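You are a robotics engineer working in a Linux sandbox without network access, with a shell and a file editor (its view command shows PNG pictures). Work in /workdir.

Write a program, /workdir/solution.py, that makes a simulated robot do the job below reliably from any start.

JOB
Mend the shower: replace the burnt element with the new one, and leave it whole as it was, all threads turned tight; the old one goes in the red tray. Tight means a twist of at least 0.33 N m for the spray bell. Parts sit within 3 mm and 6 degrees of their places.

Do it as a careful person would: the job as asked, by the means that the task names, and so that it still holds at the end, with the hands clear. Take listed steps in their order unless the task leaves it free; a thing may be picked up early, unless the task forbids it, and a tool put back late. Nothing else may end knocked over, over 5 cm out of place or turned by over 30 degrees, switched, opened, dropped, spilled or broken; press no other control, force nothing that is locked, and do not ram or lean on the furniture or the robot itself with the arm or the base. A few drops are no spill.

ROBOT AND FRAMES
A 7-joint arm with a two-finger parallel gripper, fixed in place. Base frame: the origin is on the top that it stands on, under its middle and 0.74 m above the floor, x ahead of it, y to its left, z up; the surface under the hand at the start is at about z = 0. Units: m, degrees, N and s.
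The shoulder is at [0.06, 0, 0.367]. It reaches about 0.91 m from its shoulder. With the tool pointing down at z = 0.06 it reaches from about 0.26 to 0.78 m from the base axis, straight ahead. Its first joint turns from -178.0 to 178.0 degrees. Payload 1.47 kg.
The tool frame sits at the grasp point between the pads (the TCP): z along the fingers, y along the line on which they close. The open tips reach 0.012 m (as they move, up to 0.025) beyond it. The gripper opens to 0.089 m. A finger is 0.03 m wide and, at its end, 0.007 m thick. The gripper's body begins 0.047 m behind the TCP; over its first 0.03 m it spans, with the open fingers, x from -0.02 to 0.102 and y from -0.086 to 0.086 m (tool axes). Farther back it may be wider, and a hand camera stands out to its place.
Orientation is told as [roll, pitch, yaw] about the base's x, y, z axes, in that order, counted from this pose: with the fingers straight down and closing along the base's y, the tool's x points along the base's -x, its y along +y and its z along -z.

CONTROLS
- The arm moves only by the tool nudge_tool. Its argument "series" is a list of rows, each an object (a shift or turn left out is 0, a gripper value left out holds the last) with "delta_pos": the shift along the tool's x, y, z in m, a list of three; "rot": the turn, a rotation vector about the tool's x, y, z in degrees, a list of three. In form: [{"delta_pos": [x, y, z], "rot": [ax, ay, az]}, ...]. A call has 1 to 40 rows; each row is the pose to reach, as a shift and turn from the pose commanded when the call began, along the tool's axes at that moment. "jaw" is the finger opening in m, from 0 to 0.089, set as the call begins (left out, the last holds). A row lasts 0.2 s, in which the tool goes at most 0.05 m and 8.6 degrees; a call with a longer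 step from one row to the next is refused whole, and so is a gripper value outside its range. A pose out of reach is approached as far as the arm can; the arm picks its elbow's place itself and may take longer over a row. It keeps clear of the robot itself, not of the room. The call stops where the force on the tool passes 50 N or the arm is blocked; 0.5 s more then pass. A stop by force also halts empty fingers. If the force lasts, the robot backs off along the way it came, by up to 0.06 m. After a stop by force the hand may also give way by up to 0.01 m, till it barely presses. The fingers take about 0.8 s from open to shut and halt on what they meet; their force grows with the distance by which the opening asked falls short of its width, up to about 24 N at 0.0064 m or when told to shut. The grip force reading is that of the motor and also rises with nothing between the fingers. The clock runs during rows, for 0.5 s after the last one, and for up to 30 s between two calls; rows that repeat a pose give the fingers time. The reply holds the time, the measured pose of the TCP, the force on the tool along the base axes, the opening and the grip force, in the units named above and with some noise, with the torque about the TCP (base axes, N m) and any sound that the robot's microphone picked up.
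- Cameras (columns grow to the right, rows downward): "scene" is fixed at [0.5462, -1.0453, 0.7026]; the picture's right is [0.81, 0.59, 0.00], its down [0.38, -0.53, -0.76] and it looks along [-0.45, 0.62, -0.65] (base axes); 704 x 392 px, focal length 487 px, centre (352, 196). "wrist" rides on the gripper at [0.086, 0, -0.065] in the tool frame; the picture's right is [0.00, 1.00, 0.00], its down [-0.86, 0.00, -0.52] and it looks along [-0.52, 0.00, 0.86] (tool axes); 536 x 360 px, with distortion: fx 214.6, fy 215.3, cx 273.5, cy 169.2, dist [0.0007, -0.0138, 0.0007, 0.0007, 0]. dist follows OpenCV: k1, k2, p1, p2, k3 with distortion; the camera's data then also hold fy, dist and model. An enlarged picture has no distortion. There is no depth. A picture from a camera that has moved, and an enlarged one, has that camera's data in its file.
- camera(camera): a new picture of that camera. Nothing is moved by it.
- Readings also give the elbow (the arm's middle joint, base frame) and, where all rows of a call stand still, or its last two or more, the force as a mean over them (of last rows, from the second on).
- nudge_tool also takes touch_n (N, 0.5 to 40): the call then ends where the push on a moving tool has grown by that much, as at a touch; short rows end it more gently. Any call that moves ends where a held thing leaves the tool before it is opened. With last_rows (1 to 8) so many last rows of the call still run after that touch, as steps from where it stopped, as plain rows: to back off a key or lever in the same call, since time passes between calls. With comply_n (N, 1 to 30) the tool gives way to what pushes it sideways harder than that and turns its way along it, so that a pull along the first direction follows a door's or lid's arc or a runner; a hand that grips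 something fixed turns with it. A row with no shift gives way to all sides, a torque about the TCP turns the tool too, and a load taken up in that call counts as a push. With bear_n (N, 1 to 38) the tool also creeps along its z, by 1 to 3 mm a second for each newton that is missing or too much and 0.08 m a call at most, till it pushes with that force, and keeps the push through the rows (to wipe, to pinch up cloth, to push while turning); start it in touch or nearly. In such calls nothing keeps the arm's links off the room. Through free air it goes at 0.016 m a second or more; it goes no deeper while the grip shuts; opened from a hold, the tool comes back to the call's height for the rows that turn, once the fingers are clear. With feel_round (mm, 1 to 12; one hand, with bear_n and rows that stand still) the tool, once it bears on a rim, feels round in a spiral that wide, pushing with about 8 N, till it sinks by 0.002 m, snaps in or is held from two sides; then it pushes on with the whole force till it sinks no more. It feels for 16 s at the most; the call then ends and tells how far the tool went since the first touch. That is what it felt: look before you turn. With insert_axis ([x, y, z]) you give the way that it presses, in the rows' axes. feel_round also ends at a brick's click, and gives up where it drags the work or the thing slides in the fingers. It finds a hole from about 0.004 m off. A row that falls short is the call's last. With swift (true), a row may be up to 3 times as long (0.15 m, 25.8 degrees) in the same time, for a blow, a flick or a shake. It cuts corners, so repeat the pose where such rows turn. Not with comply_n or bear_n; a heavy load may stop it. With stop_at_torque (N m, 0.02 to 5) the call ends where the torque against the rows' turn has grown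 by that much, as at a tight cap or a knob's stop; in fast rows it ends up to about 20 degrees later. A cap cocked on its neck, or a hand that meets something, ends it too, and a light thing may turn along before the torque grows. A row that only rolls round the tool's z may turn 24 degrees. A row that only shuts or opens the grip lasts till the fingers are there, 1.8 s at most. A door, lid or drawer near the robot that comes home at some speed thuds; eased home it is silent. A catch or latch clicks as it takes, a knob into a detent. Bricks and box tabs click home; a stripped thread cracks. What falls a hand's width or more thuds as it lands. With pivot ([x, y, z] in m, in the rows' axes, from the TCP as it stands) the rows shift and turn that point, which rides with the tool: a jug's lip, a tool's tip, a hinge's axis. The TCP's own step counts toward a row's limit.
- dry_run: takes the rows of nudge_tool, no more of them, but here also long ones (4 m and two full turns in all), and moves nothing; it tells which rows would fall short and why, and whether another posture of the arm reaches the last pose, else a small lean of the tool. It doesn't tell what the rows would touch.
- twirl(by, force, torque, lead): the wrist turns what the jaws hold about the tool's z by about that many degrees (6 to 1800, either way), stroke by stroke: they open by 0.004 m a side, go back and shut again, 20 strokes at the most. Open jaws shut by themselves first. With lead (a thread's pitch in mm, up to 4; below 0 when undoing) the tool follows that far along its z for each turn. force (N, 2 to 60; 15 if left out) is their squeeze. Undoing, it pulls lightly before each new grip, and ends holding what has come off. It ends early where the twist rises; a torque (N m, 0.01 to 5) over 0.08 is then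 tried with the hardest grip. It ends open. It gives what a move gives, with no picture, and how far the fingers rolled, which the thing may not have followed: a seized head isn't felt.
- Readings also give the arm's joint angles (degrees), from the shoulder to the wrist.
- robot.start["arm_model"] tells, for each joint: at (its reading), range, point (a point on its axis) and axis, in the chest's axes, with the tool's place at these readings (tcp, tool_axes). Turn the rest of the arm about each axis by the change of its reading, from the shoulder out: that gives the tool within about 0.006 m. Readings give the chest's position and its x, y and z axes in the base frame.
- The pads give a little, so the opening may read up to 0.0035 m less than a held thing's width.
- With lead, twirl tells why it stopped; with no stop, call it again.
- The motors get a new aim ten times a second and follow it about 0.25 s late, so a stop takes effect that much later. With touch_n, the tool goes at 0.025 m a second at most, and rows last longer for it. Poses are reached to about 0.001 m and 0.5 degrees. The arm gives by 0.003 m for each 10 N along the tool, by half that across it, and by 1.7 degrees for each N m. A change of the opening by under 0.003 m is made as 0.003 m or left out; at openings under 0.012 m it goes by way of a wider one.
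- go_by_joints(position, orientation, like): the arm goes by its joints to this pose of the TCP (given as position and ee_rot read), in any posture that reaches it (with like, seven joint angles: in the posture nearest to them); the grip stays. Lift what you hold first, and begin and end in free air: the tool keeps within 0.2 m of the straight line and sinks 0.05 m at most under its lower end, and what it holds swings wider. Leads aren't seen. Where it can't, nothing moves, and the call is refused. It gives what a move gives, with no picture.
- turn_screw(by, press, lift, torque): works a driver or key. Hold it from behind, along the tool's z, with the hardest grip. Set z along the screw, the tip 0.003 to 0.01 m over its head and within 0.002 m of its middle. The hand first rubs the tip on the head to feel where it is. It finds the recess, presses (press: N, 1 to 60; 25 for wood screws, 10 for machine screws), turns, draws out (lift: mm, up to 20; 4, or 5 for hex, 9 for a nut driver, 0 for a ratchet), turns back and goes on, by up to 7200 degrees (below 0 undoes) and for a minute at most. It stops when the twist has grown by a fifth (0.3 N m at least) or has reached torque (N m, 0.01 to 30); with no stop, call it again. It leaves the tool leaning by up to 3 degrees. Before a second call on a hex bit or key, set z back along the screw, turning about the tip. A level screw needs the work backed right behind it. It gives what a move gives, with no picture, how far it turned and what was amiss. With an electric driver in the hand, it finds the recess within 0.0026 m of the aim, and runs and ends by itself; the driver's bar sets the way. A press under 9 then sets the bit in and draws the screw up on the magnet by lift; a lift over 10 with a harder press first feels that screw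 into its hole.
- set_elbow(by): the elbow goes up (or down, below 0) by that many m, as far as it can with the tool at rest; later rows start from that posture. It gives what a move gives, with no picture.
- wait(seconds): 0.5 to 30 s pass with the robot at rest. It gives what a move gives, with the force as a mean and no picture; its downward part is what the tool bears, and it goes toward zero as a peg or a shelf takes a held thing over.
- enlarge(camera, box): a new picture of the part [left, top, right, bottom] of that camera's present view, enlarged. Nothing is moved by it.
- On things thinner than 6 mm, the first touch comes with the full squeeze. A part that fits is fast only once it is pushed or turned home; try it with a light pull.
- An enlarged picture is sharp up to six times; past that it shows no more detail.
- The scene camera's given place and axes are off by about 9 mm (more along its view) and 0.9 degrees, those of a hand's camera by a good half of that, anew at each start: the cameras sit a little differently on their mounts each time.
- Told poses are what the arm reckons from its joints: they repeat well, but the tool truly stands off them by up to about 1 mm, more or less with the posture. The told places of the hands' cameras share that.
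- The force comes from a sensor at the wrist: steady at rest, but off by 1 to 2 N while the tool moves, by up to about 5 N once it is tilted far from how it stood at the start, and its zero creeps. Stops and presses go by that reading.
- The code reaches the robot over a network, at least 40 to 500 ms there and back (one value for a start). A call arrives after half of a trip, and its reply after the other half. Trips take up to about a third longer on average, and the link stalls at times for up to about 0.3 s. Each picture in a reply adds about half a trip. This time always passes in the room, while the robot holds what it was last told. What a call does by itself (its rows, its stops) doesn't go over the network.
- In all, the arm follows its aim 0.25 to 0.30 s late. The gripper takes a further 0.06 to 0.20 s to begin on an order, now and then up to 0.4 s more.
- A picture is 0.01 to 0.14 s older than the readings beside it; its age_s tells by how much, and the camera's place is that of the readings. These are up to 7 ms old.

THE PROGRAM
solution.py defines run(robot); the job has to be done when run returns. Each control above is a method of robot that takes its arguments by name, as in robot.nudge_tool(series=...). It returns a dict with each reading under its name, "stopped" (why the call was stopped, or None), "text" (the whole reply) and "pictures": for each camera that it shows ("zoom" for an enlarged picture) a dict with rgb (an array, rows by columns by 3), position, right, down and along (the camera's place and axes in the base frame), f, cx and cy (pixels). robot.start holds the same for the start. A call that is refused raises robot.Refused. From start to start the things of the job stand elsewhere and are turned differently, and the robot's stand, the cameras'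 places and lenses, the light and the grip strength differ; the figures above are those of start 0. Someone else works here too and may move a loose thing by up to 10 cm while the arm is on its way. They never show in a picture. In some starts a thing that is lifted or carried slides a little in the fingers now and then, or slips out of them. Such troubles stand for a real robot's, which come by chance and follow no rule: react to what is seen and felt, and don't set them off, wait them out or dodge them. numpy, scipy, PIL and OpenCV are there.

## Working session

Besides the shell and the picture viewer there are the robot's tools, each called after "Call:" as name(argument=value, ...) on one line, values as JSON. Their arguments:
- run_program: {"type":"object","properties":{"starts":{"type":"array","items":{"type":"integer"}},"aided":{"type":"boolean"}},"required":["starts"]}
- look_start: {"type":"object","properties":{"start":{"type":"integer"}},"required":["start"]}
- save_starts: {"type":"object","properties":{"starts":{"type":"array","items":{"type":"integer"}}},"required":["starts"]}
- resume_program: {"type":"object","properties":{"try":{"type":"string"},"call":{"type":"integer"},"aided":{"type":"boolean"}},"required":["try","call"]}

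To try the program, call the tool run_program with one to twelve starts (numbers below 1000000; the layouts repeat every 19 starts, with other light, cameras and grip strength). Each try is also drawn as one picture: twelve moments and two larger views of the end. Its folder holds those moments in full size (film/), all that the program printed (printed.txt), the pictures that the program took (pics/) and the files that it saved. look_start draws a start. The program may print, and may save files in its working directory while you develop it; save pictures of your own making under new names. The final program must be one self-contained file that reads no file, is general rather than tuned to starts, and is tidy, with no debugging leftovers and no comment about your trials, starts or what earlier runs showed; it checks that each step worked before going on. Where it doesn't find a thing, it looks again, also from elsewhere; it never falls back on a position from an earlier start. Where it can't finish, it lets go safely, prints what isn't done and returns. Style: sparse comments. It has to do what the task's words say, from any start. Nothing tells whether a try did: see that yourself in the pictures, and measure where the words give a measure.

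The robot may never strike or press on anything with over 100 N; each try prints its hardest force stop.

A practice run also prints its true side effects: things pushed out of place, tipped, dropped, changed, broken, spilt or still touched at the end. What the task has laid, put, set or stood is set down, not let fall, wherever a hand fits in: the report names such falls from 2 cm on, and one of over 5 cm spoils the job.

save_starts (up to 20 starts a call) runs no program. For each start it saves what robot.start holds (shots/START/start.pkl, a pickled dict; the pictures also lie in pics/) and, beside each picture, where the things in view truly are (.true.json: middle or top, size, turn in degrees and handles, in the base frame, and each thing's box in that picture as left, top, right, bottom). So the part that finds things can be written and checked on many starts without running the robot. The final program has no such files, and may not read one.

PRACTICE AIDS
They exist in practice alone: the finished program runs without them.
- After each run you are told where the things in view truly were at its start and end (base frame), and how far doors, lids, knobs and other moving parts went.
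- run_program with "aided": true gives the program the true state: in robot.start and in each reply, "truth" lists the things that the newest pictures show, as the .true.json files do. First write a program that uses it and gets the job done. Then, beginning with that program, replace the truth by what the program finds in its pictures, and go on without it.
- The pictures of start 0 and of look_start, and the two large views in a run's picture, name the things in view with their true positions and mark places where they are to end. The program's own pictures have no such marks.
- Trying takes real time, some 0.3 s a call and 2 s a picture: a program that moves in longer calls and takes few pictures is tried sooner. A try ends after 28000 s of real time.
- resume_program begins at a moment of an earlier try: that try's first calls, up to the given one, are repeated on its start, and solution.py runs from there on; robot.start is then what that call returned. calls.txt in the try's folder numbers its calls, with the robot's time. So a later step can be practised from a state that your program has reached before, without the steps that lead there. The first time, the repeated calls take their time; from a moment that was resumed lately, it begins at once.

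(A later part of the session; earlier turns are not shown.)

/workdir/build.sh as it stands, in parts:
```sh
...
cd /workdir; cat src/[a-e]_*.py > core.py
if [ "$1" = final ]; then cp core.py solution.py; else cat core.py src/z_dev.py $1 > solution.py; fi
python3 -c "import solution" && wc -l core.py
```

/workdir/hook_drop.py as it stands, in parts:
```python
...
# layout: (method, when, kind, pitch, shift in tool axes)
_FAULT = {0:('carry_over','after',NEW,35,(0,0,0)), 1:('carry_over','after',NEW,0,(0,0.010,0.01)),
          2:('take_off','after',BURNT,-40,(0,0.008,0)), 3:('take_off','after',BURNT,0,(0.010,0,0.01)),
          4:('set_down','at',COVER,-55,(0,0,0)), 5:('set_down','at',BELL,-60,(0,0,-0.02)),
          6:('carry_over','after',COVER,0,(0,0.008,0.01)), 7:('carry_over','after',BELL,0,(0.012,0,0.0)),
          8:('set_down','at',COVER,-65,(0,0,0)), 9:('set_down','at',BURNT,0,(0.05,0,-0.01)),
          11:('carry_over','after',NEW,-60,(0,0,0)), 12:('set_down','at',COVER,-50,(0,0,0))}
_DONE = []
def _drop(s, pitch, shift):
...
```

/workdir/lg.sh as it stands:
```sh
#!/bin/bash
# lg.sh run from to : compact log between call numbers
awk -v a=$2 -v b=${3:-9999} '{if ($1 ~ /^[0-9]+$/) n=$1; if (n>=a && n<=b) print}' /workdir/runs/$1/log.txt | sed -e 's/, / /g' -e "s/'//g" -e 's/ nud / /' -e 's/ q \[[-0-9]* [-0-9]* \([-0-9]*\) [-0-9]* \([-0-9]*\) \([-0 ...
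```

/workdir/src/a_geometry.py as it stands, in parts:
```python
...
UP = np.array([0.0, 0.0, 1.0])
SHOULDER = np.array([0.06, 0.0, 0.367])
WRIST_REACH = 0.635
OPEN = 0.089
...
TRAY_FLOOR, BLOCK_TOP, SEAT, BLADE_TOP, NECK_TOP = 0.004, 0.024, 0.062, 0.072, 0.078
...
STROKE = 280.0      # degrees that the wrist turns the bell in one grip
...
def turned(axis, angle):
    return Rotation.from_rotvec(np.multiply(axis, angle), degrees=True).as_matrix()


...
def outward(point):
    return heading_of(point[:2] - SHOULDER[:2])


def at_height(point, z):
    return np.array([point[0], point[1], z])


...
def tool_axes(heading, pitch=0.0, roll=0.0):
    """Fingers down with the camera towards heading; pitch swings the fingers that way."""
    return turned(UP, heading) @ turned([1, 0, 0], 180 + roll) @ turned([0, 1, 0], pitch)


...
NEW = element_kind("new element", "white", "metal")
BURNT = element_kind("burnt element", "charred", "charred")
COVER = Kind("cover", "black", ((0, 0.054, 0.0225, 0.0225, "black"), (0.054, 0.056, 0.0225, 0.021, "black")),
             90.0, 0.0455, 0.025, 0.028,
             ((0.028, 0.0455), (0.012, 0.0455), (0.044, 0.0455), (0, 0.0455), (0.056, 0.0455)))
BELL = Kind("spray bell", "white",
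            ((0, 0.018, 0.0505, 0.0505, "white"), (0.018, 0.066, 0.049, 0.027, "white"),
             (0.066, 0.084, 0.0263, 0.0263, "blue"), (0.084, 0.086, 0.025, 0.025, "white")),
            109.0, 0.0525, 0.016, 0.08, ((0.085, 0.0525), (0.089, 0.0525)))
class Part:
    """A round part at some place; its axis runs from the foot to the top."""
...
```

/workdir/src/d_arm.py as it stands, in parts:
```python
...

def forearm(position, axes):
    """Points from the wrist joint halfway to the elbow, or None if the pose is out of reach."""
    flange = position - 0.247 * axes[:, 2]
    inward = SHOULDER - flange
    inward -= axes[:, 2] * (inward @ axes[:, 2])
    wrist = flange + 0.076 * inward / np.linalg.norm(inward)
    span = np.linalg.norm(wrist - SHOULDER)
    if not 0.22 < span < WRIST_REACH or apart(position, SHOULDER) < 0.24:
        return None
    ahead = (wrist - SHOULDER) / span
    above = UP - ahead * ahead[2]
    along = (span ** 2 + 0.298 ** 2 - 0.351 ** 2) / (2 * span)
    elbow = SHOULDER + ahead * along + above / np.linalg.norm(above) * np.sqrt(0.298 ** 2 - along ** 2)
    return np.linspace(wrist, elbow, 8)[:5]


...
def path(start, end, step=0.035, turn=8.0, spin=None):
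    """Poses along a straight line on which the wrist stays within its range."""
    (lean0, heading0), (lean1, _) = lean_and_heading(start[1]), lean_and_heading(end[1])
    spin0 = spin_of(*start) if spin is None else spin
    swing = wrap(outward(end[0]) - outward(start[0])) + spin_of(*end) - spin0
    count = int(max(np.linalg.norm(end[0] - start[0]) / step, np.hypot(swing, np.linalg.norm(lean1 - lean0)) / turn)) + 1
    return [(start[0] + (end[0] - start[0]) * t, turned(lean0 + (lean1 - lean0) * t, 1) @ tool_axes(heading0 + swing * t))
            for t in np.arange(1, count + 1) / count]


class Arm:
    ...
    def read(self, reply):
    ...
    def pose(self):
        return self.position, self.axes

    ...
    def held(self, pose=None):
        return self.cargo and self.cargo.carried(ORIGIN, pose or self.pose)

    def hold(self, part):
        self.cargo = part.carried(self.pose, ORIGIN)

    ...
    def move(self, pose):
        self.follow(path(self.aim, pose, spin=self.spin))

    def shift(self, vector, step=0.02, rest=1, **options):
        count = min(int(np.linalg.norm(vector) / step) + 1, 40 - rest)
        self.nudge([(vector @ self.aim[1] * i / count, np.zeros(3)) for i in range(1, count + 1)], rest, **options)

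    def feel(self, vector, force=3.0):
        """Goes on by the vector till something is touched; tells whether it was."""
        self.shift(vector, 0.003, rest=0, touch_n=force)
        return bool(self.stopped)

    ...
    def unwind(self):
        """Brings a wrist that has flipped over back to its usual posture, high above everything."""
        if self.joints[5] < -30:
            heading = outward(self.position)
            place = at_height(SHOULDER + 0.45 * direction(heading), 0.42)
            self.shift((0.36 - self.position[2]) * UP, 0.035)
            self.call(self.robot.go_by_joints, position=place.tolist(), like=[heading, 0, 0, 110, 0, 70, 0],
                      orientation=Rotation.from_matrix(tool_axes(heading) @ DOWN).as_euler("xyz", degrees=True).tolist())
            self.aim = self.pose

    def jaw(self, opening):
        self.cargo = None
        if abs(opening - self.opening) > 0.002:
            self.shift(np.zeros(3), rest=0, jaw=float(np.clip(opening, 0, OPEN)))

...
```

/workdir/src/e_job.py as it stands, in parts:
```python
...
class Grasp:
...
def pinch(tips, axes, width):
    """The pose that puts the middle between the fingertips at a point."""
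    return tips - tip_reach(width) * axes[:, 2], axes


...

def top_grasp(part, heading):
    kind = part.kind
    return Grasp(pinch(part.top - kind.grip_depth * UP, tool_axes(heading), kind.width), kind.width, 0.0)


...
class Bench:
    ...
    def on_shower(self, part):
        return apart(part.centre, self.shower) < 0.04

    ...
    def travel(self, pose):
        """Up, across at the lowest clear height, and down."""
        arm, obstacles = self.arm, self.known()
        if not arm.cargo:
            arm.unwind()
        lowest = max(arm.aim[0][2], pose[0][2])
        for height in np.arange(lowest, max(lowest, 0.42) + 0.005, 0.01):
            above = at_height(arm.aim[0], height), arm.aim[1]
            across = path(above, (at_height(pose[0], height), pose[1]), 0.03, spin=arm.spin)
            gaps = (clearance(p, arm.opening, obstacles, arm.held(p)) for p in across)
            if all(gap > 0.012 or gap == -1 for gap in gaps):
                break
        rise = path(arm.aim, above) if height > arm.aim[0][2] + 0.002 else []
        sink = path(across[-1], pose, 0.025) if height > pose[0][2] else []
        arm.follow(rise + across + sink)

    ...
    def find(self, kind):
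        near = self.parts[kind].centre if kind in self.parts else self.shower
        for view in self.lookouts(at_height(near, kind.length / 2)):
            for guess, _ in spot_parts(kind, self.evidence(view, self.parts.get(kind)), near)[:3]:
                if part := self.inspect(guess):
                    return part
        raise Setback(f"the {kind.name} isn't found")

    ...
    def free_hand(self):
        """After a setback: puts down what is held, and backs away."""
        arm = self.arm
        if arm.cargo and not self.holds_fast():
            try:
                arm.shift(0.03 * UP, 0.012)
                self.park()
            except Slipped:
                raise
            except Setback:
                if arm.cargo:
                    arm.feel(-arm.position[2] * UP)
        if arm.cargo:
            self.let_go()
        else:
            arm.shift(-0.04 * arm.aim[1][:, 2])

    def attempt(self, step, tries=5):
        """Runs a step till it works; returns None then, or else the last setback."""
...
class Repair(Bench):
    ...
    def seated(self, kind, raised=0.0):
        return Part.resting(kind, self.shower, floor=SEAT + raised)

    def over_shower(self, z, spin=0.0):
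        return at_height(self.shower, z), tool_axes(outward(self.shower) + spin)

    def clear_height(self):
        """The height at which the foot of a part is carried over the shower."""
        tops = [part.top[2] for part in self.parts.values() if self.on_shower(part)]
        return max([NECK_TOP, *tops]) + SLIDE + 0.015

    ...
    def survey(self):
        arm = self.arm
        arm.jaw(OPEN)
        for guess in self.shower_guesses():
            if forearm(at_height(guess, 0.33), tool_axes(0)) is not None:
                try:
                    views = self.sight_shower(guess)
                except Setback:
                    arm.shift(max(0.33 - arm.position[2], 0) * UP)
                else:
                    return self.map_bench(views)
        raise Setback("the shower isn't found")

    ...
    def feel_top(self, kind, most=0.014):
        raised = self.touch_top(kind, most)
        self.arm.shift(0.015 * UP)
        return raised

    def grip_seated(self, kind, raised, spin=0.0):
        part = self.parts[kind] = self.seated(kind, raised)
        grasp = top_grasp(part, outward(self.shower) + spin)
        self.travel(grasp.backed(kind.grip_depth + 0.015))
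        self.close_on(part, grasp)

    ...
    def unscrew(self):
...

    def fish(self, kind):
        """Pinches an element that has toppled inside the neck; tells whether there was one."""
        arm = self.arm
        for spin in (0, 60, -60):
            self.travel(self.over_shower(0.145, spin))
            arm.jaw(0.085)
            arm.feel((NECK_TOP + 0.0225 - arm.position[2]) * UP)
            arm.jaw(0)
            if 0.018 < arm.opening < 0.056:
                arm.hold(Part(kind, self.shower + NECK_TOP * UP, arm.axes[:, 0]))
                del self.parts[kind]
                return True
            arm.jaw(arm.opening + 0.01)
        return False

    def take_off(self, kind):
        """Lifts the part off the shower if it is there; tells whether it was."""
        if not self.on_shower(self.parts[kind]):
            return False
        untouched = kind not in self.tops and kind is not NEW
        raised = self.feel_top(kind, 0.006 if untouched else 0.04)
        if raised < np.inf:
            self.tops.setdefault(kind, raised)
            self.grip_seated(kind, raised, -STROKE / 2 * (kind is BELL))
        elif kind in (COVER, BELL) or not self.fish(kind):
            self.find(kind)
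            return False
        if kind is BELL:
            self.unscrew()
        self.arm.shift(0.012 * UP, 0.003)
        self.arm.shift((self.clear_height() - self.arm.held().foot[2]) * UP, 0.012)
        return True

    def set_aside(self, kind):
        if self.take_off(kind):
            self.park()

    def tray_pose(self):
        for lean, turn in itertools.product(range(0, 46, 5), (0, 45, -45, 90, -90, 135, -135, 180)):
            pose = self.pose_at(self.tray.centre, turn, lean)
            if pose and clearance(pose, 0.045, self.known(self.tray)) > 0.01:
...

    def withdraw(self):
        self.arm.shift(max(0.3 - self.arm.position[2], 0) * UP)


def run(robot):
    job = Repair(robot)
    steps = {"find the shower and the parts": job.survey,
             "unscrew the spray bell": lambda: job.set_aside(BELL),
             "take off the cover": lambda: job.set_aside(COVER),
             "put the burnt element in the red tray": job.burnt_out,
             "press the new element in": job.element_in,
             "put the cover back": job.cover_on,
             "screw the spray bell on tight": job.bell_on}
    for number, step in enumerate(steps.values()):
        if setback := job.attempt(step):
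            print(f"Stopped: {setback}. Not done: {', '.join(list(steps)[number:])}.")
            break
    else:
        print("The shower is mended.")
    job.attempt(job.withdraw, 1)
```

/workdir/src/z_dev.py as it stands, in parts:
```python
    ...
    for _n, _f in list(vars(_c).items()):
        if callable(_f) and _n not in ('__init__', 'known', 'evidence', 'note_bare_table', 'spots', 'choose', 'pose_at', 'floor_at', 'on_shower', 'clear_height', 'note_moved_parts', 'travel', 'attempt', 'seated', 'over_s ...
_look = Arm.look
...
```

```bash
cd /workdir; W=230 ./lg.sh 016_start0 152 183
```

```text
152 281.6 1 {jaw: 0.0} [0.2175 -0.4872 0.2049] [0.2 0.1 135.0] F [-0.17 -0.1 -0.38] T -0.03 o 0.0 q -3,1,46,-28 
## SETBACK in element_in the new element slipped out of the fingers <new element [ 218.1 -487.1  128.3] t0 h-162>
>> free_hand
153 283.1 4  [0.2179 -0.4874 0.2446] [0.2 0.1 135.0] F [-0.3 0.0 -0.3] T -0.03 o 0.0 q -4,1,51,-27 
>> element_in
>> set_aside new element
>> take_off new element
>> feel_top new element 0.0400
>> touch_top new element 0.0400
154 284.7 5  [0.2177 -0.4872 0.177] [0.1 -0.1 135.0] F [-0.2 -0.1 -0.2] T -0.03 o 0.0 q -4,2,42,-28 
155 288.6 16 {touch_n: 3.0} [0.2181 -0.4875 0.1303] [0.1 -0.1 135.0] F [-0.5 -0.1 -0.2] T -0.02 o 0.0 q -4,2,36,-29 
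<< touch_top inf
156 289.6 2  [0.2179 -0.4869 0.145] [0.1 -0.1 135.0] F [0.0 -0.2 -0.1] T -0.03 o 0.0 q -4,2,37,-28 
<< feel_top inf
>> fish new element
157 292.3 10  [0.2178 -0.4874 0.1448] [0.0 0.1 107.9] F [-0.1 -0.2 -0.1] T -0.02 o 0.0 q -6,4,37,-2 
158 294.0 1 {jaw: 0.085} [0.2178 -0.4873 0.1448] [0.0 0.1 108.0] F [-0.33 -0.12 -0.13] T -0.02 o 0.0844 q -6,4,37,-2 
159 297.7 15 {touch_n: 3.0} [0.2182 -0.4875 0.1005] [0.0 0.1 108.0] F [-0.5 -0.2 0.1] T -0.02 o 0.0844 q -5,5,32,-3 
160 299.4 1 {jaw: 0.0} [0.2181 -0.4875 0.1004] [0.1 0.1 108.0] F [-0.37 -0.12 -0.07] T -0.02 o 0.0 q -5,5,32,-3 
161 300.4 1 {jaw: 0.01} [0.2181 -0.4875 0.1004] [0.1 0.1 108.0] F [-0.41 -0.15 -0.1] T -0.02 o 0.01 q -5,5,32,-3 
162 304.1 15  [0.2182 -0.4871 0.1452] [0.1 -0.1 167.7] F [-0.3 -0.1 -0.1] T -0.02 o 0.01 q 1,-1,37,-58 
163 305.8 1 {jaw: 0.085} [0.2182 -0.487 0.1452] [0.1 -0.1 167.7] F [-0.37 -0.14 -0.23] T -0.02 o 0.0851 q 1,-1,37,-58 
164 309.5 15 {touch_n: 3.0} [0.2181 -0.4873 0.1] [0.1 -0.1 167.7] F [-0.4 -0.1 -0.1] T -0.02 o 0.0851 q 1,-1,31,-58 
165 311.2 1 {jaw: 0.0} [0.218 -0.487 0.0997] [0.1 -0.1 167.7] F [-0.34 -0.11 -0.12] T -0.02 o 0.0 q 1,-1,31,-58 
166 312.2 1 {jaw: 0.01} [0.218 -0.487 0.0996] [0.1 -0.1 167.7] F [-0.36 -0.05 -0.07] T -0.02 o 0.01 q 1,-1,31,-58 
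167 317.5 23  [0.2181 -0.4877 0.1452] [-0.1 0.0 47.9] F [-0.4 -0.1 -0.2] T -0.02 o 0.01 q -14,9,38,53 
168 319.2 1 {jaw: 0.085} [0.218 -0.4875 0.1449] [-0.1 0.0 47.9] F [-0.44 -0.04 -0.3] T -0.03 o 0.0851 q -14,9,38,53 
169 322.9 15 {touch_n: 3.0} [0.2183 -0.4875 0.1008] [-0.1 0.0 47.9] F [-0.2 -0.3 -0.3] T -0.01 o 0.0851 q -12,12,32,51 
170 324.6 1 {jaw: 0.0} [0.2183 -0.4873 0.1006] [-0.1 0.0 47.9] F [-0.28 -0.14 -0.39] T -0.01 o 0.0 q -12,12,32,51 
171 325.8 1 {jaw: 0.01} [0.2183 -0.4873 0.1005] [-0.1 0.0 47.9] F [-0.29 -0.1 -0.37] T -0.01 o 0.01 q -12,12,32,51 
<< fish False
>> find new element
>> hover [ 0.2181 -0.4871  0.024 ] 0.1300
172 328.2 8  [0.2174 -0.4872 0.1534] [0.1 0.0 62.8] F [-0.5 -0.1 -0.2] T -0.02 o 0.01 q -14,8,39,39 
173 330.0 1 {jaw: 0.089} [0.2172 -0.4872 0.1543] [0.1 0.0 62.8] F [-0.4 -0.15 -0.35] T -0.02 o 0.0884 q -14,8,39,39 
<< hover True
174 enlarge {camera: wrist box: [0 0 536 360]}
<< fit_part (<new element [ 356.2 -644.    14.9] t96 h0>,0.4010)
>> inspect <new element [ 356.2 -644.    14.9] t96 h0>
175 enlarge {camera: wrist box: [0 0 185 124]}
<< fit_part (<new element [ 353.  -642.    18.9] t96 h2>,0.4497)
>> hover [ 0.2181 -0.4871  0.024 ] 0.2800
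176 332.9 7  [0.2177 -0.4873 0.304] [0.1 0.0 62.8] F [-0.57 0.05 -0.18] T -0.03 o 0.0884 q -17,3,61,42 
<< hover True
177 enlarge {camera: wrist box: [0 0 536 360]}
<< fit_part (<new element [ 349.7 -644.3   14.9] t96 h0>,0.6172)
<< fit_part (<new element [-208.6 -354.7   24. ] t180 h-0>,0.0000)
>> inspect <new element [ 349.7 -644.3   14.9] t96 h0>
178 enlarge {camera: wrist box: [84 10 193 83]}
<< fit_part (<new element [ 347.5 -641.8   18.9] t96 h2>,0.6018)
>> note <new element [ 347.5 -641.8   18.9] t96 h2>
<< note <new element [ 347.5 -641.8   18.9] t96 h2>
<< inspect <new element [ 347.5 -641.8   18.9] t96 h2>
<< find <new element [ 347.5 -641.8   18.9] t96 h2>
<< take_off False
>> upright new element
>> find new element
>> hover [ 0.3475 -0.6418  0.024 ] 0.1300
179 336.1 15  [0.3429 -0.6377 0.3023] [0.1 -0.2 68.9] F [-0.6 -0.4 -0.5] T -0.02 o 0.0884 q -9,8,92,43  out of reach approached as far as the arm can: row 7 (row 7: the arm is stretched; short by 0.005 m and 0.0 degrees)
## SETBACK in hover the arm didnt get where it was sent: out of reach 
>> free_hand
180 337.0 4  [0.3427 -0.6367 0.3099] [-0.1 0.0 68.9] F [-0.4 -0.2 -0.6] T -0.02 o 0.0884 q -8,7,95,43  out of reach approached as far as the arm can: row 1 (row 1: the arm is stretched; short by 0.007 m and 0.0 degrees)
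## SETBACK in free_hand the arm didnt get where it was sent: out of reach 
>> element_in
>> set_aside new element
>> take_off new element
<< take_off False
>> upright new element
>> find new element
>> hover [ 0.3475 -0.6418  0.024 ] 0.1300
181 338.2 9  [0.3436 -0.637 0.3096] [-0.2 0.1 68.9] F [-0.3 -0.1 -0.6] T -0.03 o 0.0884 q -8,7,94,43  out of reach approached as far as the arm can: row 1 (row 1: the arm is stretched; short by 0.007 m and 0.0 degrees)
## SETBACK in hover the arm didnt get where it was sent: out of reach 
>> free_hand
182 339.0 4  [0.3425 -0.6357 0.3149] [-0.2 0.1 68.9] F [-0.5 -0.1 -0.6] T -0.02 o 0.0884 q -8,7,94,43  out of reach approached as far as the arm can: row 1 (row 1: the arm is stretched; short by 0.007 m and 0.0 degrees)
## SETBACK in free_hand the arm didnt get where it was sent: out of reach 
>> element_in
>> set_aside new element
>> take_off new element
<< take_off False
>> upright new element
>> find new element
>> hover [ 0.3475 -0.6418  0.024 ] 0.1300
183 340.1 9  [0.3437 -0.635 0.3154] [-0.2 0.1 69.0] F [-0.4 -0.3 -0.6] T -0.03 o 0.0884 q -5,4,92,43  out of reach approached as far as the arm can: row 1 (row 1: the arm is stretched; short by 0.008 m and 0.0 degrees)
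## SETBACK in hover the arm didnt get where it was sent: out of reach 
>> free_hand
```

```bash
cd /workdir && W=260 ./lg.sh 016_start8 69 82; echo; W=260 ./lg.sh 016_start9 90 96
```

```text
69 131.9 7  [0.4497 -0.2398 0.191] [-0.1 0.0 148.4] F [-0.4 0.1 -0.6] T 0.01 o 0.0459 q 4,0,40,0 
<< take_off True
>> park
70 135.0 12  [0.3992 -0.4002 0.0741] [-0.1 0.0 148.4] F [-0.5 0.0 -0.5] T 0.02 o 0.0459 q 0,0,30,-18 
71 137.2 10  [0.3996 -0.399 0.0738] [0.2 -47.0 148.1] F [0.0 0.1 -1.3] T 0.0 o 0.0459 q -5,-5,115,-14  out of reach approached as far as the arm can: row 7 (row 7: the arm is stretched; short by 0.0 m and 4.0 degrees)
## SETBACK in park the arm didnt get where it was sent: out of reach 
>> free_hand
>> holds_fast
72 138.4 3  [0.3999 -0.3994 0.0777] [0.1 -46.9 148.1] F [0.04 0.11 -1.12] T 0.02 o 0.0459 q -5,-5,115,-14 
<< holds_fast False
73 139.8 4  [0.3996 -0.3995 0.1085] [0.1 -46.9 148.1] F [0.0 0.0 -1.1] T 0.01 o 0.0459 q -5,-5,114,-14 
>> park
>> set_down ([ 0.3361 -0.3899  0.0537],.)
74 141.3 4  [0.3356 -0.3904 0.1083] [0.2 -46.8 148.1] F [0.2 0.2 -1.0] T 0.05 o 0.0459 q -6,-7,97,-15 
75 146.1 23 {touch_n: 3.0} [0.3368 -0.3909 0.0543] [0.1 -46.9 148.1] F [-0.2 0.2 -0.1] T 0.02 o 0.0459 q -6,-7,93,-15 S 21: touch; the commanded pose now lies on the rows line as far along as the tool got
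>> let_go
76 147.3 1 {jaw: 0.0639} [0.3367 -0.3909 0.0543] [0.1 -46.9 148.1] F [-0.07 0.18 -0.56] T 0.03 o 0.064 q -6,-7,93,-15 
77 149.2 6  [0.3674 -0.4094 0.0889] [0.1 -46.9 148.1] F [-0.2 0.0 -0.9] T 0.0 o 0.064 q -6,-6,105,-16 
>> inspect <cover [ 320.  -380.    35.6] t47 h-31>
78 enlarge {camera: wrist box: [159 96 391 252]}
<< fit_part (<cover [ 332.8 -390.5   22.5] t90 h-33>,0.8141)
>> note <cover [ 332.8 -390.5   22.5] t90 h-33>
<< note <cover [ 332.8 -390.5   22.5] t90 h-33>
<< inspect <cover [ 332.8 -390.5   22.5] t90 h-33>
<< set_down <cover [ 332.8 -390.5   22.5] t90 h-33>
<< park <cover [ 332.8 -390.5   22.5] t90 h-33>
79 150.5 3  [0.3845 -0.4199 0.1074] [0.2 -46.7 148.1] F [-0.2 0.2 -0.8] T 0.02 o 0.064 q -7,-6,119,-17  out of reach approached as far as the arm can: row 2 (row 2: the arm is stretched; short by 0.013 m and 0.0 degrees)
## SETBACK in free_hand the arm didnt get where it was sent: out of reach 
>> set_aside cover
>> take_off cover
<< take_off False
>> burnt_out
>> find_tray
>> hover [ 0.7192 -0.2218  0.    ] 0.1300
80 154.4 15  [0.718 -0.2206 0.1309] [-0.3 -0.3 161.5] F [-0.5 -0.1 0.0] T 0.0 o 0.064 q -1,1,62,0 
81 155.7 1 {jaw: 0.089} [0.7177 -0.2208 0.1307] [-0.3 -0.4 161.5] F [-0.42 0.04 0.07] T 0.01 o 0.0888 q -1,1,62,0 
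<< hover True
82 enlarge {camera: wrist box: [0 0 536 360]}
>> note <cover [ 332.8 -390.5   22.5] t90 h-33>
<< note <cover [ 332.8 -390.5   22.5] t90 h-33>
<< spot_tray (<tray [ 723. -224.    0.]>,0.7222)
>> take_off burnt element
>> feel_top burnt element 0.0060
>> touch_top burnt element 0.0060

90 186.9 12  [0.3807 -0.6222 0.097] [-0.1 0.3 118.8] F [-0.2 0.1 -0.5] T 0.0 o 0.0244 q 8,-8,60,2 
91 enlarge {camera: wrist box: [0 0 536 360]}
<< spot_tray (<tray [ 381. -622.    0.]>,0.6705)
92 188.7 3  [0.3808 -0.622 0.0723] [-0.1 0.3 118.8] F [0.0 0.0 -0.2] T 0.0 o 0.0244 q 8,-8,58,2 
93 190.0 3  [0.3922 -0.643 0.0767] [0.1 0.1 118.8] F [0.0 0.1 -0.2] T -0.01 o 0.0244 q 7,-7,73,0  out of reach approached as far as the arm can: row 2 (row 2: the arm is stretched; short by 0.027 m and 0.0 degrees)
## SETBACK in into_tray the arm didnt get where it was sent: out of reach 
>> free_hand
>> holds_fast
94 191.3 3  [0.3925 -0.6426 0.0813] [0.1 0.1 118.8] F [0.0 0.08 -0.34] T 0.0 o 0.0244 q 5,-5,72,0 
<< holds_fast False
95 192.8 4  [0.3916 -0.6428 0.1114] [0.1 0.1 118.8] F [0.0 0.1 -0.5] T 0.0 o 0.0244 q 5,-5,72,0 
>> park
>> set_down ([ 0.1002 -0.6003  0.0484],.)
96 195.8 11  [0.0998 -0.6 0.1113] [0.1 0.2 118.7] F [-0.1 0.0 -0.3] T 0.01 o 0.0244 q 1,-1,43,-24 
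```

```bash
cd /workdir && W=230 ./lg.sh 016_start1 152 166; ls runs/016_start1/film
```

```text
152 277.8 16 {touch_n: 3.0} [0.1853 -0.3824 0.1372] [0.0 0.1 135.7] F [0.5 0.4 1.3] T -0.02 o 0.0 q -47,19,29,-41 S 16: the force on the tool passed its limit at 50 N (the readings are from after the stop stops so far: 1 the harde
<< touch_top 0.0028
153 278.8 2  [0.1853 -0.3817 0.1511] [0.0 0.2 135.7] F [-0.1 0.2 0.7] T -0.01 o 0.0 q -49,14,31,-38  stops so far: 1 the hardest at 50 N
<< feel_top 0.0028
>> grip_seated new element 0.0028 -0.0000
154 280.4 5  [0.1844 -0.3815 0.1524] [-0.1 0.2 108.2] F [0.2 0.3 0.7] T 0.0 o 0.0 q -53,16,31,-11  stops so far: 1 the hardest at 50 N
>> close_on <new element [ 184.5 -381.8   88.8] t0 h0> <grasp w0.0245 o0.044 c0.00 spin0 lean0>
155 281.9 1 {jaw: 0.0445} [0.1845 -0.3815 0.1524] [-0.1 0.2 108.2] F [0.17 0.24 0.69] T 0.0 o 0.0444 q -53,16,31,-12  stops so far: 1 the hardest at 50 N
156 282.9 2  [0.1845 -0.3811 0.1457] [-0.1 0.2 108.2] F [0.1 0.3 0.6] T -0.01 o 0.0444 q -52,18,30,-13  stops so far: 1 the hardest at 50 N
157 284.2 11 {touch_n: 6} [0.184 -0.3817 0.1419] [0.0 0.2 108.2] F [-0.1 0.6 2.4] T -0.02 o 0.0444 q -51,19,30,-14 S 4: touch; the commanded pose now lies on the rows line as far along as the tool got stops so far: 1 the hardest a
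## SETBACK in close_on the fingers met something at the new element 
>> free_hand
158 285.4 3  [0.1849 -0.3814 0.1815] [-0.1 0.2 108.2] F [0.1 0.2 0.5] T -0.02 o 0.0444 q -59,4,36,-3  stops so far: 1 the hardest at 50 N
>> element_in
>> set_aside new element
>> take_off new element
>> feel_top new element 0.0400
>> touch_top new element 0.0400
159 286.7 3  [0.1847 -0.3815 0.1774] [-0.1 0.2 108.2] F [0.2 -0.1 0.7] T -0.01 o 0.0444 q -58,5,35,-4  stops so far: 1 the hardest at 50 N
160 288.1 1 {jaw: 0.0} [0.1848 -0.3815 0.1774] [-0.1 0.2 108.2] F [0.2 -0.05 0.63] T -0.01 o 0.0 q -58,5,35,-4  stops so far: 1 the hardest at 50 N
161 291.4 16 {touch_n: 3.0} [0.1851 -0.3818 0.1433] [-0.1 0.2 108.2] F [0.6 0.4 1.9] T 0.01 o 0.0 q -51,19,30,-14 S 14: touch; the commanded pose now lies on the rows line as far along as the tool got stops so far: 1 the hardest a
<< touch_top 0.0089
162 292.5 2  [0.1843 -0.3815 0.1582] [-0.1 0.2 108.2] F [0.0 0.1 0.9] T -0.01 o 0.0 q -55,13,32,-10  stops so far: 1 the hardest at 50 N
<< feel_top 0.0089
>> grip_seated new element 0.0089 -0.0000
163 293.5 2  [0.1844 -0.3816 0.1589] [-0.1 0.2 108.2] F [0.4 -0.2 0.6] T -0.01 o 0.0 q -55,13,32,-10  stops so far: 1 the hardest at 50 N
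>> close_on <new element [ 184.5 -381.8   94.9] t0 h0> <grasp w0.0245 o0.044 c0.00 spin0 lean0>
164 294.9 1 {jaw: 0.0445} [0.1844 -0.3816 0.1588] [-0.1 0.2 108.2] F [0.19 0.0 0.54] T -0.01 o 0.0444 q -55,13,32,-10  stops so far: 1 the hardest at 50 N
165 296.0 2  [0.1844 -0.3816 0.1515] [-0.1 0.2 108.2] F [0.0 0.1 0.8] T -0.01 o 0.0444 q -53,16,31,-12  stops so far: 1 the hardest at 50 N
166 297.8 11 {touch_n: 6} [0.1844 -0.3823 0.142] [0.0 0.2 108.2] F [0.1 0.4 1.6] T -0.02 o 0.0444 q -51,20,30,-14 S 6: touch; the commanded pose now lies on the rows line as far along as the tool got stops so far: 1 the hardest at
## SETBACK in close_on the fingers met something at the new element 
>> free_hand
00_0s.png
01_23s.png
02_40s.png
03_67s.png
04_90s.png
05_111s.png
06_142s.png
07_169s.png
08_199s.png
09_249s.png
10_294s.png
11_328s.png
```

View /workdir/runs/016_start1/film.png

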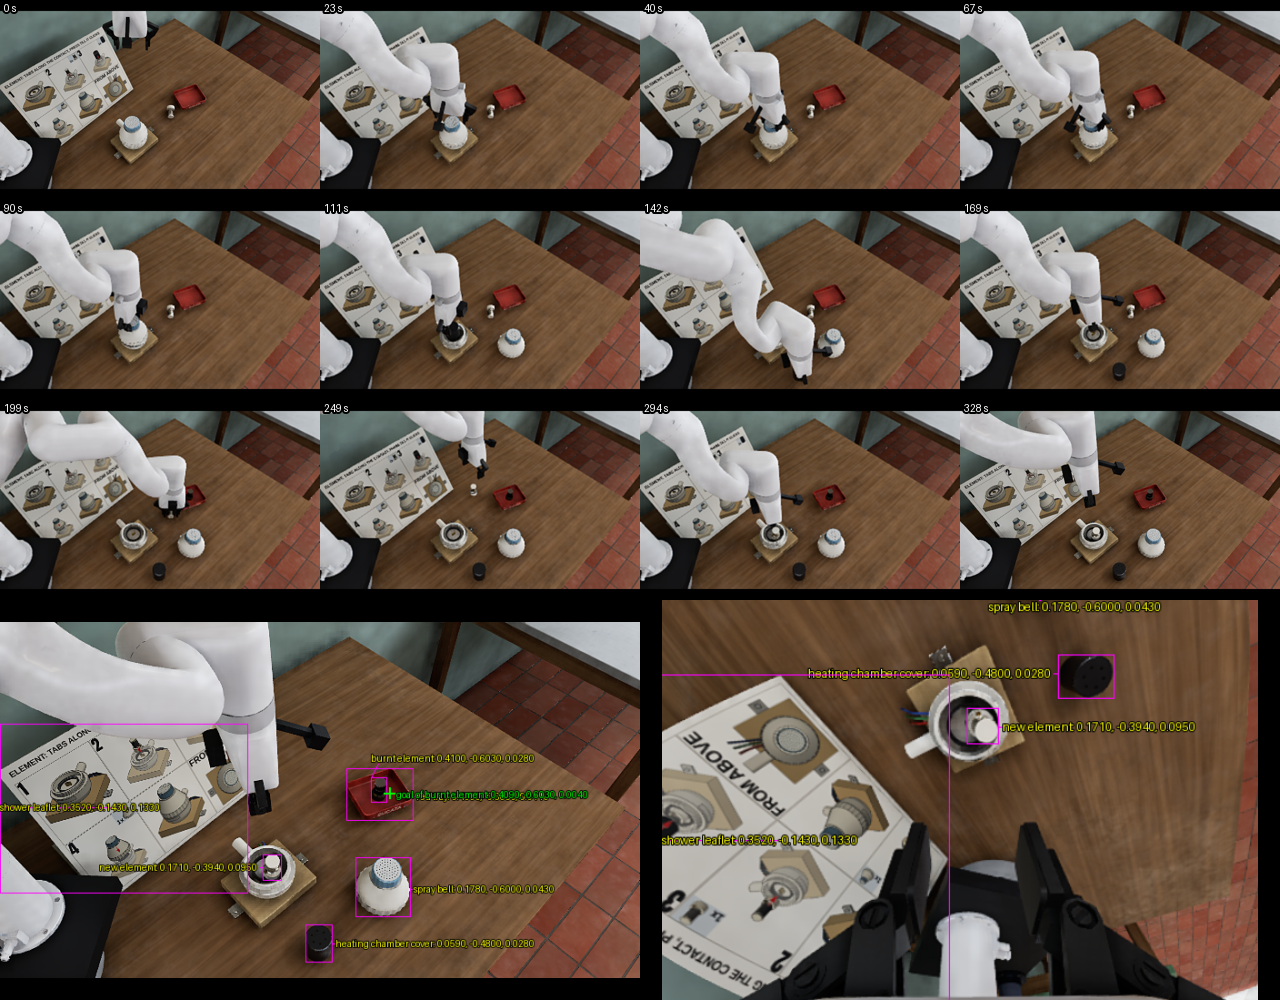

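```bash
cd /workdir && cat > ed.py <<'EOF'
def sub(path, old, new, count=1):
    s=open(path).read()
    assert s.count(old)==count, (path, old, s.count(old))
    open(path,'w').write(s.replace(old,new))
G='src/a_geometry.py'; V='src/b_vision.py'; F='src/c_find.py'; A='src/d_arm.py'; J='src/e_job.py'; Z='src/z_dev.py'
EOF
python3 - <<'EOF'
from ed import *
sub(A,'''def forearm(position, axes):
    """Points from the wrist joint halfway to the elbow, or None if the pose is out of reach."""
    flange = position - 0.247 * axes[:, 2]
    inward = SHOULDER - flange
    inward -= axes[:, 2] * (inward @ axes[:, 2])
    wrist = flange + 0.076 * inward / np.linalg.norm(inward)
''','''def wrist_place(position, axes):
    flange = position - 0.247 * axes[:, 2]
    inward = SHOULDER - flange
    inward -= axes[:, 2] * (inward @ axes[:, 2])
    return flange + 0.076 * inward / np.linalg.norm(inward)


def drawn_in(position, axes):
    """The pose itself, or the nearest one that doesn't overstretch the arm."""
    stretch = wrist_place(position, axes) - SHOULDER
    return position - stretch * max(1 - (WRIST_REACH - 0.001) / np.linalg.norm(stretch), 0), axes


def forearm(position, axes):
    """Points from the wrist joint halfway to the elbow, or None if the pose is out of reach."""
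    wrist = wrist_place(position, axes)
''')
sub(A,'''    count = int(max(np.linalg.norm(end[0] - start[0]) / step, np.hypot(swing, np.linalg.norm(lean1 - lean0)) / turn)) + 1
    return [(start[0] + (end[0] - start[0]) * t, turned(lean0 + (lean1 - lean0) * t, 1) @ tool_axes(heading0 + swing * t))
            for t in np.arange(1, count + 1) / count]
''','''    way, tilt = end[0] - start[0], lean1 - lean0
    count = int(max(np.linalg.norm(way) / step, np.hypot(swing, np.linalg.norm(tilt)) / turn)) + 1
    return [drawn_in(start[0] + way * t, turned(lean0 + tilt * t, 1) @ tool_axes(heading0 + swing * t))
            for t in np.arange(1, count + 1) / count]
''')
sub(A,'''"""Poses along a straight line on which the wrist stays within its range."""''','''"""Poses along a line, as straight as the reach allows, on which the wrist stays within its range."""''')
sub(A,'''    def shift(self, vector, step=0.02''','''    def rise_to(self, z):
        if self.aim[0][2] < z:
            self.move((at_height(self.aim[0], z), self.aim[1]))

    def shift(self, vector, step=0.02''')
sub(A,"self.shift((0.36 - self.position[2]) * UP, 0.035)","self.rise_to(0.36)")
sub(J,"arm.shift(max(0.33 - arm.position[2], 0) * UP)","arm.rise_to(0.33)")
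sub(J,'''    def withdraw(self):
        self.arm.shift(max(0.3 - self.arm.position[2], 0) * UP)

''','')
sub(J,"job.attempt(job.withdraw, 1)","job.attempt(lambda: job.arm.rise_to(0.3), 1)")
sub(J,"arm.shift(-0.04 * arm.aim[1][:, 2])","arm.move((arm.aim[0] - 0.04 * arm.aim[1][:, 2], arm.aim[1]))")
sub(J,"sink = path(across[-1], pose, 0.025) if height > pose[0][2] else []","sink = path(across[-1], pose, 0.025) if height > pose[0][2] + 0.0001 else []")
s=open(J).read()
a=s.index('    def fish(self, kind):'); b=s.index('    def set_aside(self, kind):')
s=s[:a]+'''    def fish(self, kind):
        """Gropes for an element that has fallen into the neck, whichever way up; tells whether it is caught."""
        arm = self.arm
        for spin in (0, 60, -60):
            self.travel(self.over_shower(0.15, spin))
            arm.jaw(0.085)
            arm.feel((NECK_TOP + 0.0235 - arm.position[2]) * UP)
            arm.jaw(0)
            if 0.018 < arm.opening < 0.056:
                arm.hold(Part(kind, self.shower + NECK_TOP * UP, arm.axes[:, 0]))
                del self.parts[kind]
                return True
            arm.jaw(0.085)
        return False

    def catch(self, kind):
        """Grips a part on the shower, in its place or where a setback has left it; tells whether it is there."""
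        untouched = kind not in self.tops and kind is not NEW
        if kind in (NEW, BURNT) and not untouched:
            return self.fish(kind)
        raised = self.feel_top(kind, 0.006 if untouched else 0.055)
        if raised == np.inf:
            return False
        self.tops.setdefault(kind, raised)
        self.grip_seated(kind, raised, -STROKE / 2 * (kind is BELL), 0 if untouched else OPEN)
        return True

    def take_off(self, kind):
        """Lifts the part off the shower if it is there; tells whether it was."""
        if not self.on_shower(self.parts[kind]):
            return False
        if not self.catch(kind):
            self.find(kind)
            return False
        if kind is BELL:
            self.unscrew()
        self.arm.shift(0.012 * UP, 0.003)
        self.arm.shift((self.clear_height() - self.arm.held().foot[2]) * UP, 0.012)
        return True

'''+s[b:]
open(J,'w').write(s)
sub(J,'''    def grip_seated(self, kind, raised, spin=0.0):
        part = self.parts[kind] = self.seated(kind, raised)
        grasp = top_grasp(part, outward(self.shower) + spin)
''','''    def grip_seated(self, kind, raised, spin, opening=0.0):
        part = self.parts[kind] = self.seated(kind, raised)
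        grasp = top_grasp(part, outward(self.shower) + spin, opening)
''')
sub(J,'''def top_grasp(part, heading):
    kind = part.kind
    return Grasp(pinch(part.top - kind.grip_depth * UP, tool_axes(heading), kind.width), kind.width, 0.0)
''','''def top_grasp(part, heading, opening=0.0):
    kind = part.kind
    return Grasp(pinch(part.top - kind.grip_depth * UP, tool_axes(heading), kind.width), kind.width, 0.0, opening)
''')
sub(Z,"'standing_grasps', 'leave_top')","'standing_grasps', 'leave_top', 'note')")
EOF
python3 - <<'EOF'
s=open('/workdir/hook_drop.py').read()
a=s.index('_FAULT ='); b=s.index('_DONE = []')
s=s[:a]+'''_FAULT = {0:('carry_over','after',NEW,35,(0,0,0)), 1:('carry_over','after',NEW,0,(0,0.010,0.01)),
          2:('carry_over','after',NEW,0,(0.012,0,0.01)), 3:('take_off','after',BURNT,0,(0,0,0.005)),
          4:('carry_over','after',COVER,0,(0.016,0,0.01)), 5:('set_down','at',BELL,-75,(0,0,-0.035)),
          6:('carry_over','after',NEW,0,(0,0,0.01)), 7:('carry_over','after',BELL,0,(0,0.03,0.0)),
          13:('set_down','at',COVER,-65,(0,0,0)), 9:('set_down','at',BURNT,0,(-0.05,0,-0.01)),
          11:('take_off','after',BURNT,0,(0,0.035,0.0)), 16:('take_off','after',COVER,0,(0,0.03,0))}
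'''+s[b:]
open('/workdir/hook_drop.py','w').write(s)
EOF
./build.sh hook_drop.py
```

```text
1476 core.py
```

Call:
run_program(starts=[0,1,2,3,4,5,6,7,9,11,13,16], aided=true)

```text
start 0: the program ran to its end; ended at 603 s after 315 calls; force stops 0; side effects: none; picture: runs/017_start0/film.png
truly, at the start (base frame, m): new element middle [0.128, -0.567, 0.015], turned -64.0 degrees; spray bell middle [0.219, -0.488, 0.105], turned -45.0 degrees; scrap tray top [0.301, -0.647, 0.004], turned 48.0 degrees
truly, at the end (base frame, m): spray bell middle [0.219, -0.488, 0.106], turned 131.0 degrees; burnt element middle [0.299, -0.647, 0.028], turned -45.0 degrees; scrap tray top [0.301, -0.647, 0.004], turned 48.0 degrees; red tray middle [0.301, -0.647, 0.011], turned 48.0 degrees; shower leaflet middle [0.427, -0.304, 0.133], turned -38.0 degrees
[275s c148] HOOK drops new element 35 (0, 0, 0)
[282s c152] SETBACK in element_in the new element slipped out of the fingers <new element [ 217.8 -487.1  128.9] t0 h-18>
The shower is mended.

start 1: the program ran to its end; ended at 578 s after 307 calls; force stops 0; side effects: none; picture: runs/017_start1/film.png
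truly, at the start (base frame, m): new element middle [0.324, -0.521, 0.015], turned -179.0 degrees; spray bell middle [0.184, -0.382, 0.105], turned -45.0 degrees; scrap tray top [0.409, -0.603, 0.004], turned -64.0 degrees; shower leaflet middle [0.352, -0.143, 0.133], turned -40.0 degrees; red tray middle [0.409, -0.603, 0.011], turned -64.0 degrees
truly, at the end (base frame, m): spray bell middle [0.184, -0.382, 0.106], turned 147.0 degrees; burnt element middle [0.409, -0.604, 0.028], turned -42.0 degrees; scrap tray top [0.409, -0.603, 0.004], turned -64.0 degrees; shower leaflet middle [0.352, -0.143, 0.133], turned -40.0 degrees; red tray middle [0.409, -0.603, 0.011], turned -64.0 degrees
[264s c145] HOOK drops new element 0 (0, 0.01, 0.01)
[270s c149] SETBACK in element_in the new element slipped out of the fingers <new element [ 184.2 -382.   129.2] t0 h-134>
The shower is mended.

start 2: the program ran to its end; ended at 636 s after 315 calls; force stops 0; side effects: none; picture: runs/017_start2/film.png
truly, at the start (base frame, m): new element middle [0.186, -0.478, 0.015], turned 25.0 degrees; spray bell middle [0.219, -0.346, 0.105], turned -45.0 degrees; scrap tray top [0.392, -0.617, 0.004], turned -42.0 degrees
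truly, at the end (base frame, m): spray bell middle [0.219, -0.346, 0.106], turned 131.0 degrees; burnt element middle [0.392, -0.618, 0.028], turned -45.0 degrees; scrap tray top [0.392, -0.617, 0.004], turned -43.0 degrees; shower leaflet middle [0.423, -0.109, 0.133], turned -52.0 degrees; red tray middle [0.392, -0.617, 0.011], turned -43.0 degrees
[293s c148] HOOK drops new element 0 (0.012, 0, 0.01)
[299s c152] SETBACK in element_in the new element slipped out of the fingers <new element [ 220.  -345.6  128.5] t0 h109>
The shower is mended.

start 3: the program ran to its end; ended at 508 s after 262 calls; force stops 0; side effects: none; picture: runs/017_start3/film.png
truly, at the start (base frame, m): new element middle [0.4, -0.458, 0.015], turned -123.0 degrees; spray bell middle [0.29, -0.346, 0.105], turned -45.0 degrees; scrap tray top [0.468, -0.585, 0.004], turned -14.0 degrees; shower leaflet middle [0.413, -0.154, 0.133], turned -53.0 degrees
truly, at the end (base frame, m): spray bell middle [0.29, -0.346, 0.106], turned -140.0 degrees; burnt element middle [0.467, -0.589, 0.028], turned -46.0 degrees; scrap tray top [0.468, -0.585, 0.004], turned -14.0 degrees; shower leaflet middle [0.413, -0.154, 0.133], turned -53.0 degrees; red tray middle [0.468, -0.585, 0.011], turned -14.0 degrees
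[178s c90] HOOK drops burnt element 0 (0, 0, 0.005)
[184s c94] SETBACK in burnt_out the burnt element slipped out of the fingers <burnt element [ 290.  -345.2  129.4] t0 h-146>
The shower is mended.

start 4: the program ran to its end; ended at 490 s after 258 calls; force stops 0; side effects: shower cup on the floor; picture: runs/017_start4/film.png
truly, at the start (base frame, m): new element middle [0.348, -0.537, 0.015], turned -110.0 degrees; spray bell middle [0.184, -0.453, 0.105], turned -45.0 degrees; scrap tray top [0.265, -0.631, 0.004], turned -26.0 degrees; shower leaflet middle [0.357, -0.264, 0.133], turned -61.0 degrees
truly, at the end (base frame, m): new element middle [0.184, -0.453, 0.086], turned -45.0 degrees; spray bell middle [0.039, -0.581, 0.043], turned 55.0 degrees; burnt element middle [0.264, -0.633, 0.028], turned -45.0 degrees; scrap tray top [0.265, -0.631, 0.004], turned -26.0 degrees
[338s c173] SETBACK in carry_over the cover slipped out of the fingers <cover [ 115.8 -448.8  165.5] t0 h-10>
[393s c206] HOOK drops cover 0 (0.016, 0, 0.01)
[399s c210] SETBACK in cover_on the cover slipped out of the fingers <cover [ 183.7 -452.   165.8] t0 h-137>
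[427s c225] SETBACK in find the cover isn't found 
[458s c241] SETBACK in find the cover isn't found 
[488s c257] SETBACK in find the cover isn't found 
Stopped: the cover isn't found. Not done: put the cover back, screw the spray bell on tight.

start 5: the program ran to its end; ended at 528 s after 282 calls; force stops 0; side effects: none; picture: runs/017_start5/film.png
truly, at the start (base frame, m): new element middle [0.365, -0.444, 0.015], turned 33.0 degrees; spray bell middle [0.219, -0.417, 0.105], turned -45.0 degrees; scrap tray top [0.25, -0.668, 0.004], turned 6.0 degrees; shower leaflet middle [0.418, -0.216, 0.133], turned -49.0 degrees
truly, at the end (base frame, m): spray bell middle [0.219, -0.417, 0.106], turned -23.0 degrees; burnt element middle [0.25, -0.668, 0.028], turned -45.0 degrees; scrap tray top [0.25, -0.668, 0.004], turned 6.0 degrees; shower leaflet middle [0.418, -0.216, 0.133], turned -49.0 degrees; red tray middle [0.25, -0.668, 0.011], turned 6.0 degrees
[107s c56] HOOK drops spray bell -75 (0, 0, -0.035)
[114s c60] SETBACK in park the spray bell slipped out of the fingers <spray bell [  80.1 -540.1   62.7] t0 h-49>
The shower is mended.

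start 6: the program ran to its end; ended at 577 s after 273 calls; force stops 0; side effects: none; picture: runs/017_start6/film.png
truly, at the start (base frame, m): new element middle [0.402, -0.449, 0.015], turned -74.0 degrees; spray bell middle [0.29, -0.417, 0.105], turned -45.0 degrees; scrap tray top [0.458, -0.57, 0.004], turned 157.0 degrees; shower leaflet middle [0.544, -0.327, 0.133], turned -35.0 degrees
truly, at the end (base frame, m): spray bell middle [0.29, -0.417, 0.106], turned 158.0 degrees; burnt element middle [0.458, -0.571, 0.028], turned -45.0 degrees; scrap tray top [0.458, -0.57, 0.004], turned 157.0 degrees; shower leaflet middle [0.544, -0.327, 0.133], turned -35.0 degrees; red tray middle [0.458, -0.57, 0.011], turned 157.0 degrees
[302s c145] HOOK drops new element 0 (0, 0, 0.01)
[309s c149] SETBACK in element_in the new element slipped out of the fingers <new element [ 290.7 -417.7  129.4] t0 h-45>
The shower is mended.

start 7: the program ran to its end; ended at 666 s after 367 calls; force stops 0; side effects: none; picture: runs/017_start7/film.png
truly, at the start (base frame, m): new element middle [0.419, -0.535, 0.015], turned 103.0 degrees; spray bell middle [0.29, -0.488, 0.105], turned -45.0 degrees; scrap tray top [0.594, -0.615, 0.004], turned -52.0 degrees
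truly, at the end (base frame, m): spray bell middle [0.29, -0.488, 0.106], turned -37.0 degrees; burnt element middle [0.612, -0.63, 0.028], turned -41.0 degrees; scrap tray top [0.597, -0.618, 0.004], turned -53.0 degrees; shower leaflet middle [0.453, -0.289, 0.133], turned -60.0 degrees; red tray middle [0.597, -0.618, 0.011], turned -53.0 degrees
[356s c201] SETBACK in carry_over the spray bell slipped out of the fingers <spray bell [ 224.7 -553.4  187.4] t0 h152>
[445s c254] HOOK drops spray bell 0 (0, 0.03, 0.0)
[450s c258] SETBACK in bell_on the spray bell slipped out of the fingers <spray bell [ 289.8 -488.1  187.1] t0 h-88>
The shower is mended.

start 9: the program ran to its end; ended at 511 s after 265 calls; force stops 0; side effects: none; picture: runs/017_start9/film.png
truly, at the start (base frame, m): new element middle [0.222, -0.548, 0.015], turned -123.0 degrees; spray bell middle [0.29, -0.417, 0.105], turned -45.0 degrees; scrap tray top [0.382, -0.621, 0.004], turned -85.0 degrees; shower leaflet middle [0.474, -0.23, 0.133], turned -42.0 degrees
truly, at the end (base frame, m): spray bell middle [0.29, -0.417, 0.106], turned -125.0 degrees; burnt element middle [0.358, -0.583, 0.028], turned -87.0 degrees; scrap tray top [0.382, -0.621, 0.004], turned -85.0 degrees; shower leaflet middle [0.474, -0.23, 0.133], turned -42.0 degrees; red tray middle [0.382, -0.621, 0.011], turned -85.0 degrees
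[191s c93] HOOK drops burnt element 0 (-0.05, 0, -0.01)
[197s c97] SETBACK in into_tray the burnt element slipped out of the fingers <burnt element [ 380.7 -622.6   48. ] t0 h119>
[334s c179] SETBACK in take the cover slipped out of the fingers <cover [ 461.1 -461.2   57.9] t0 h-139>
The shower is mended.

start 11: the program ran to its end; ended at 531 s after 289 calls; force stops 0; side effects: none; picture: runs/017_start11/film.png
truly, at the start (base frame, m): new element middle [0.284, -0.458, 0.015], turned -135.0 degrees; spray bell middle [0.219, -0.346, 0.105], turned -45.0 degrees; scrap tray top [0.442, -0.495, 0.004], turned -36.0 degrees
truly, at the end (base frame, m): spray bell middle [0.219, -0.346, 0.106], turned 159.0 degrees; burnt element middle [0.446, -0.499, 0.019], turned -92.0 degrees; scrap tray top [0.442, -0.495, 0.004], turned -36.0 degrees; shower leaflet middle [0.423, -0.195, 0.133], turned -39.0 degrees; red tray middle [0.442, -0.495, 0.011], turned -36.0 degrees
[170s c89] HOOK drops burnt element 0 (0, 0.035, 0.0)
[176s c93] SETBACK in burnt_out the burnt element slipped out of the fingers <burnt element [ 219.4 -346.2  129. ] t0 h-65>
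[258s c139] SETBACK in take the new element slipped out of the fingers <new element [ -19.9 -500.3   45. ] t96 h141>
The shower is mended.

start 13: the program ran to its end; ended at 594 s after 306 calls; force stops 0; side effects: none; picture: runs/017_start13/film.png
truly, at the start (base frame, m): new element middle [0.302, -0.571, 0.015], turned 149.0 degrees; spray bell middle [0.184, -0.382, 0.105], turned -45.0 degrees; scrap tray top [0.403, -0.628, 0.004], turned -36.0 degrees
truly, at the end (base frame, m): spray bell middle [0.184, -0.382, 0.106], turned 153.0 degrees; burnt element middle [0.405, -0.63, 0.028], turned -44.0 degrees; scrap tray top [0.403, -0.628, 0.004], turned -36.0 degrees; shower leaflet middle [0.439, -0.289, 0.133], turned -44.0 degrees; red tray middle [0.403, -0.628, 0.011], turned -36.0 degrees
[144s c71] HOOK drops cover -65 (0, 0, 0)
[151s c75] SETBACK in park the cover slipped out of the fingers <cover [  19.1 -459.4   47.5] t0 h134>
[237s c121] SETBACK in take the new element is no longer where it was seen 
The shower is mended.

start 16: the program ran to its end; ended at 547 s after 296 calls; force stops 0; side effects: none; picture: runs/017_start16/film.png
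truly, at the start (base frame, m): new element middle [0.657, -0.197, 0.015], turned 107.0 degrees; spray bell middle [0.5, -0.24, 0.105], turned 0.0 degrees; scrap tray top [0.821, -0.168, 0.004], turned -24.0 degrees
truly, at the end (base frame, m): spray bell middle [0.5, -0.24, 0.106], turned -131.0 degrees; burnt element middle [0.83, -0.168, 0.028], turned 5.0 degrees; scrap tray top [0.821, -0.168, 0.004], turned -24.0 degrees; shower leaflet middle [0.571, 0.021, 0.133], turned -2.0 degrees; red tray middle [0.821, -0.168, 0.011], turned -24.0 degrees
[135s c70] HOOK drops cover 0 (0, 0.03, 0)
[140s c74] SETBACK in set_aside the cover slipped out of the fingers <cover [ 499.7 -239.5  164.8] t0 h-127>
[205s c112] SETBACK in take the new element is no longer where it was seen 
The shower is mended.
```

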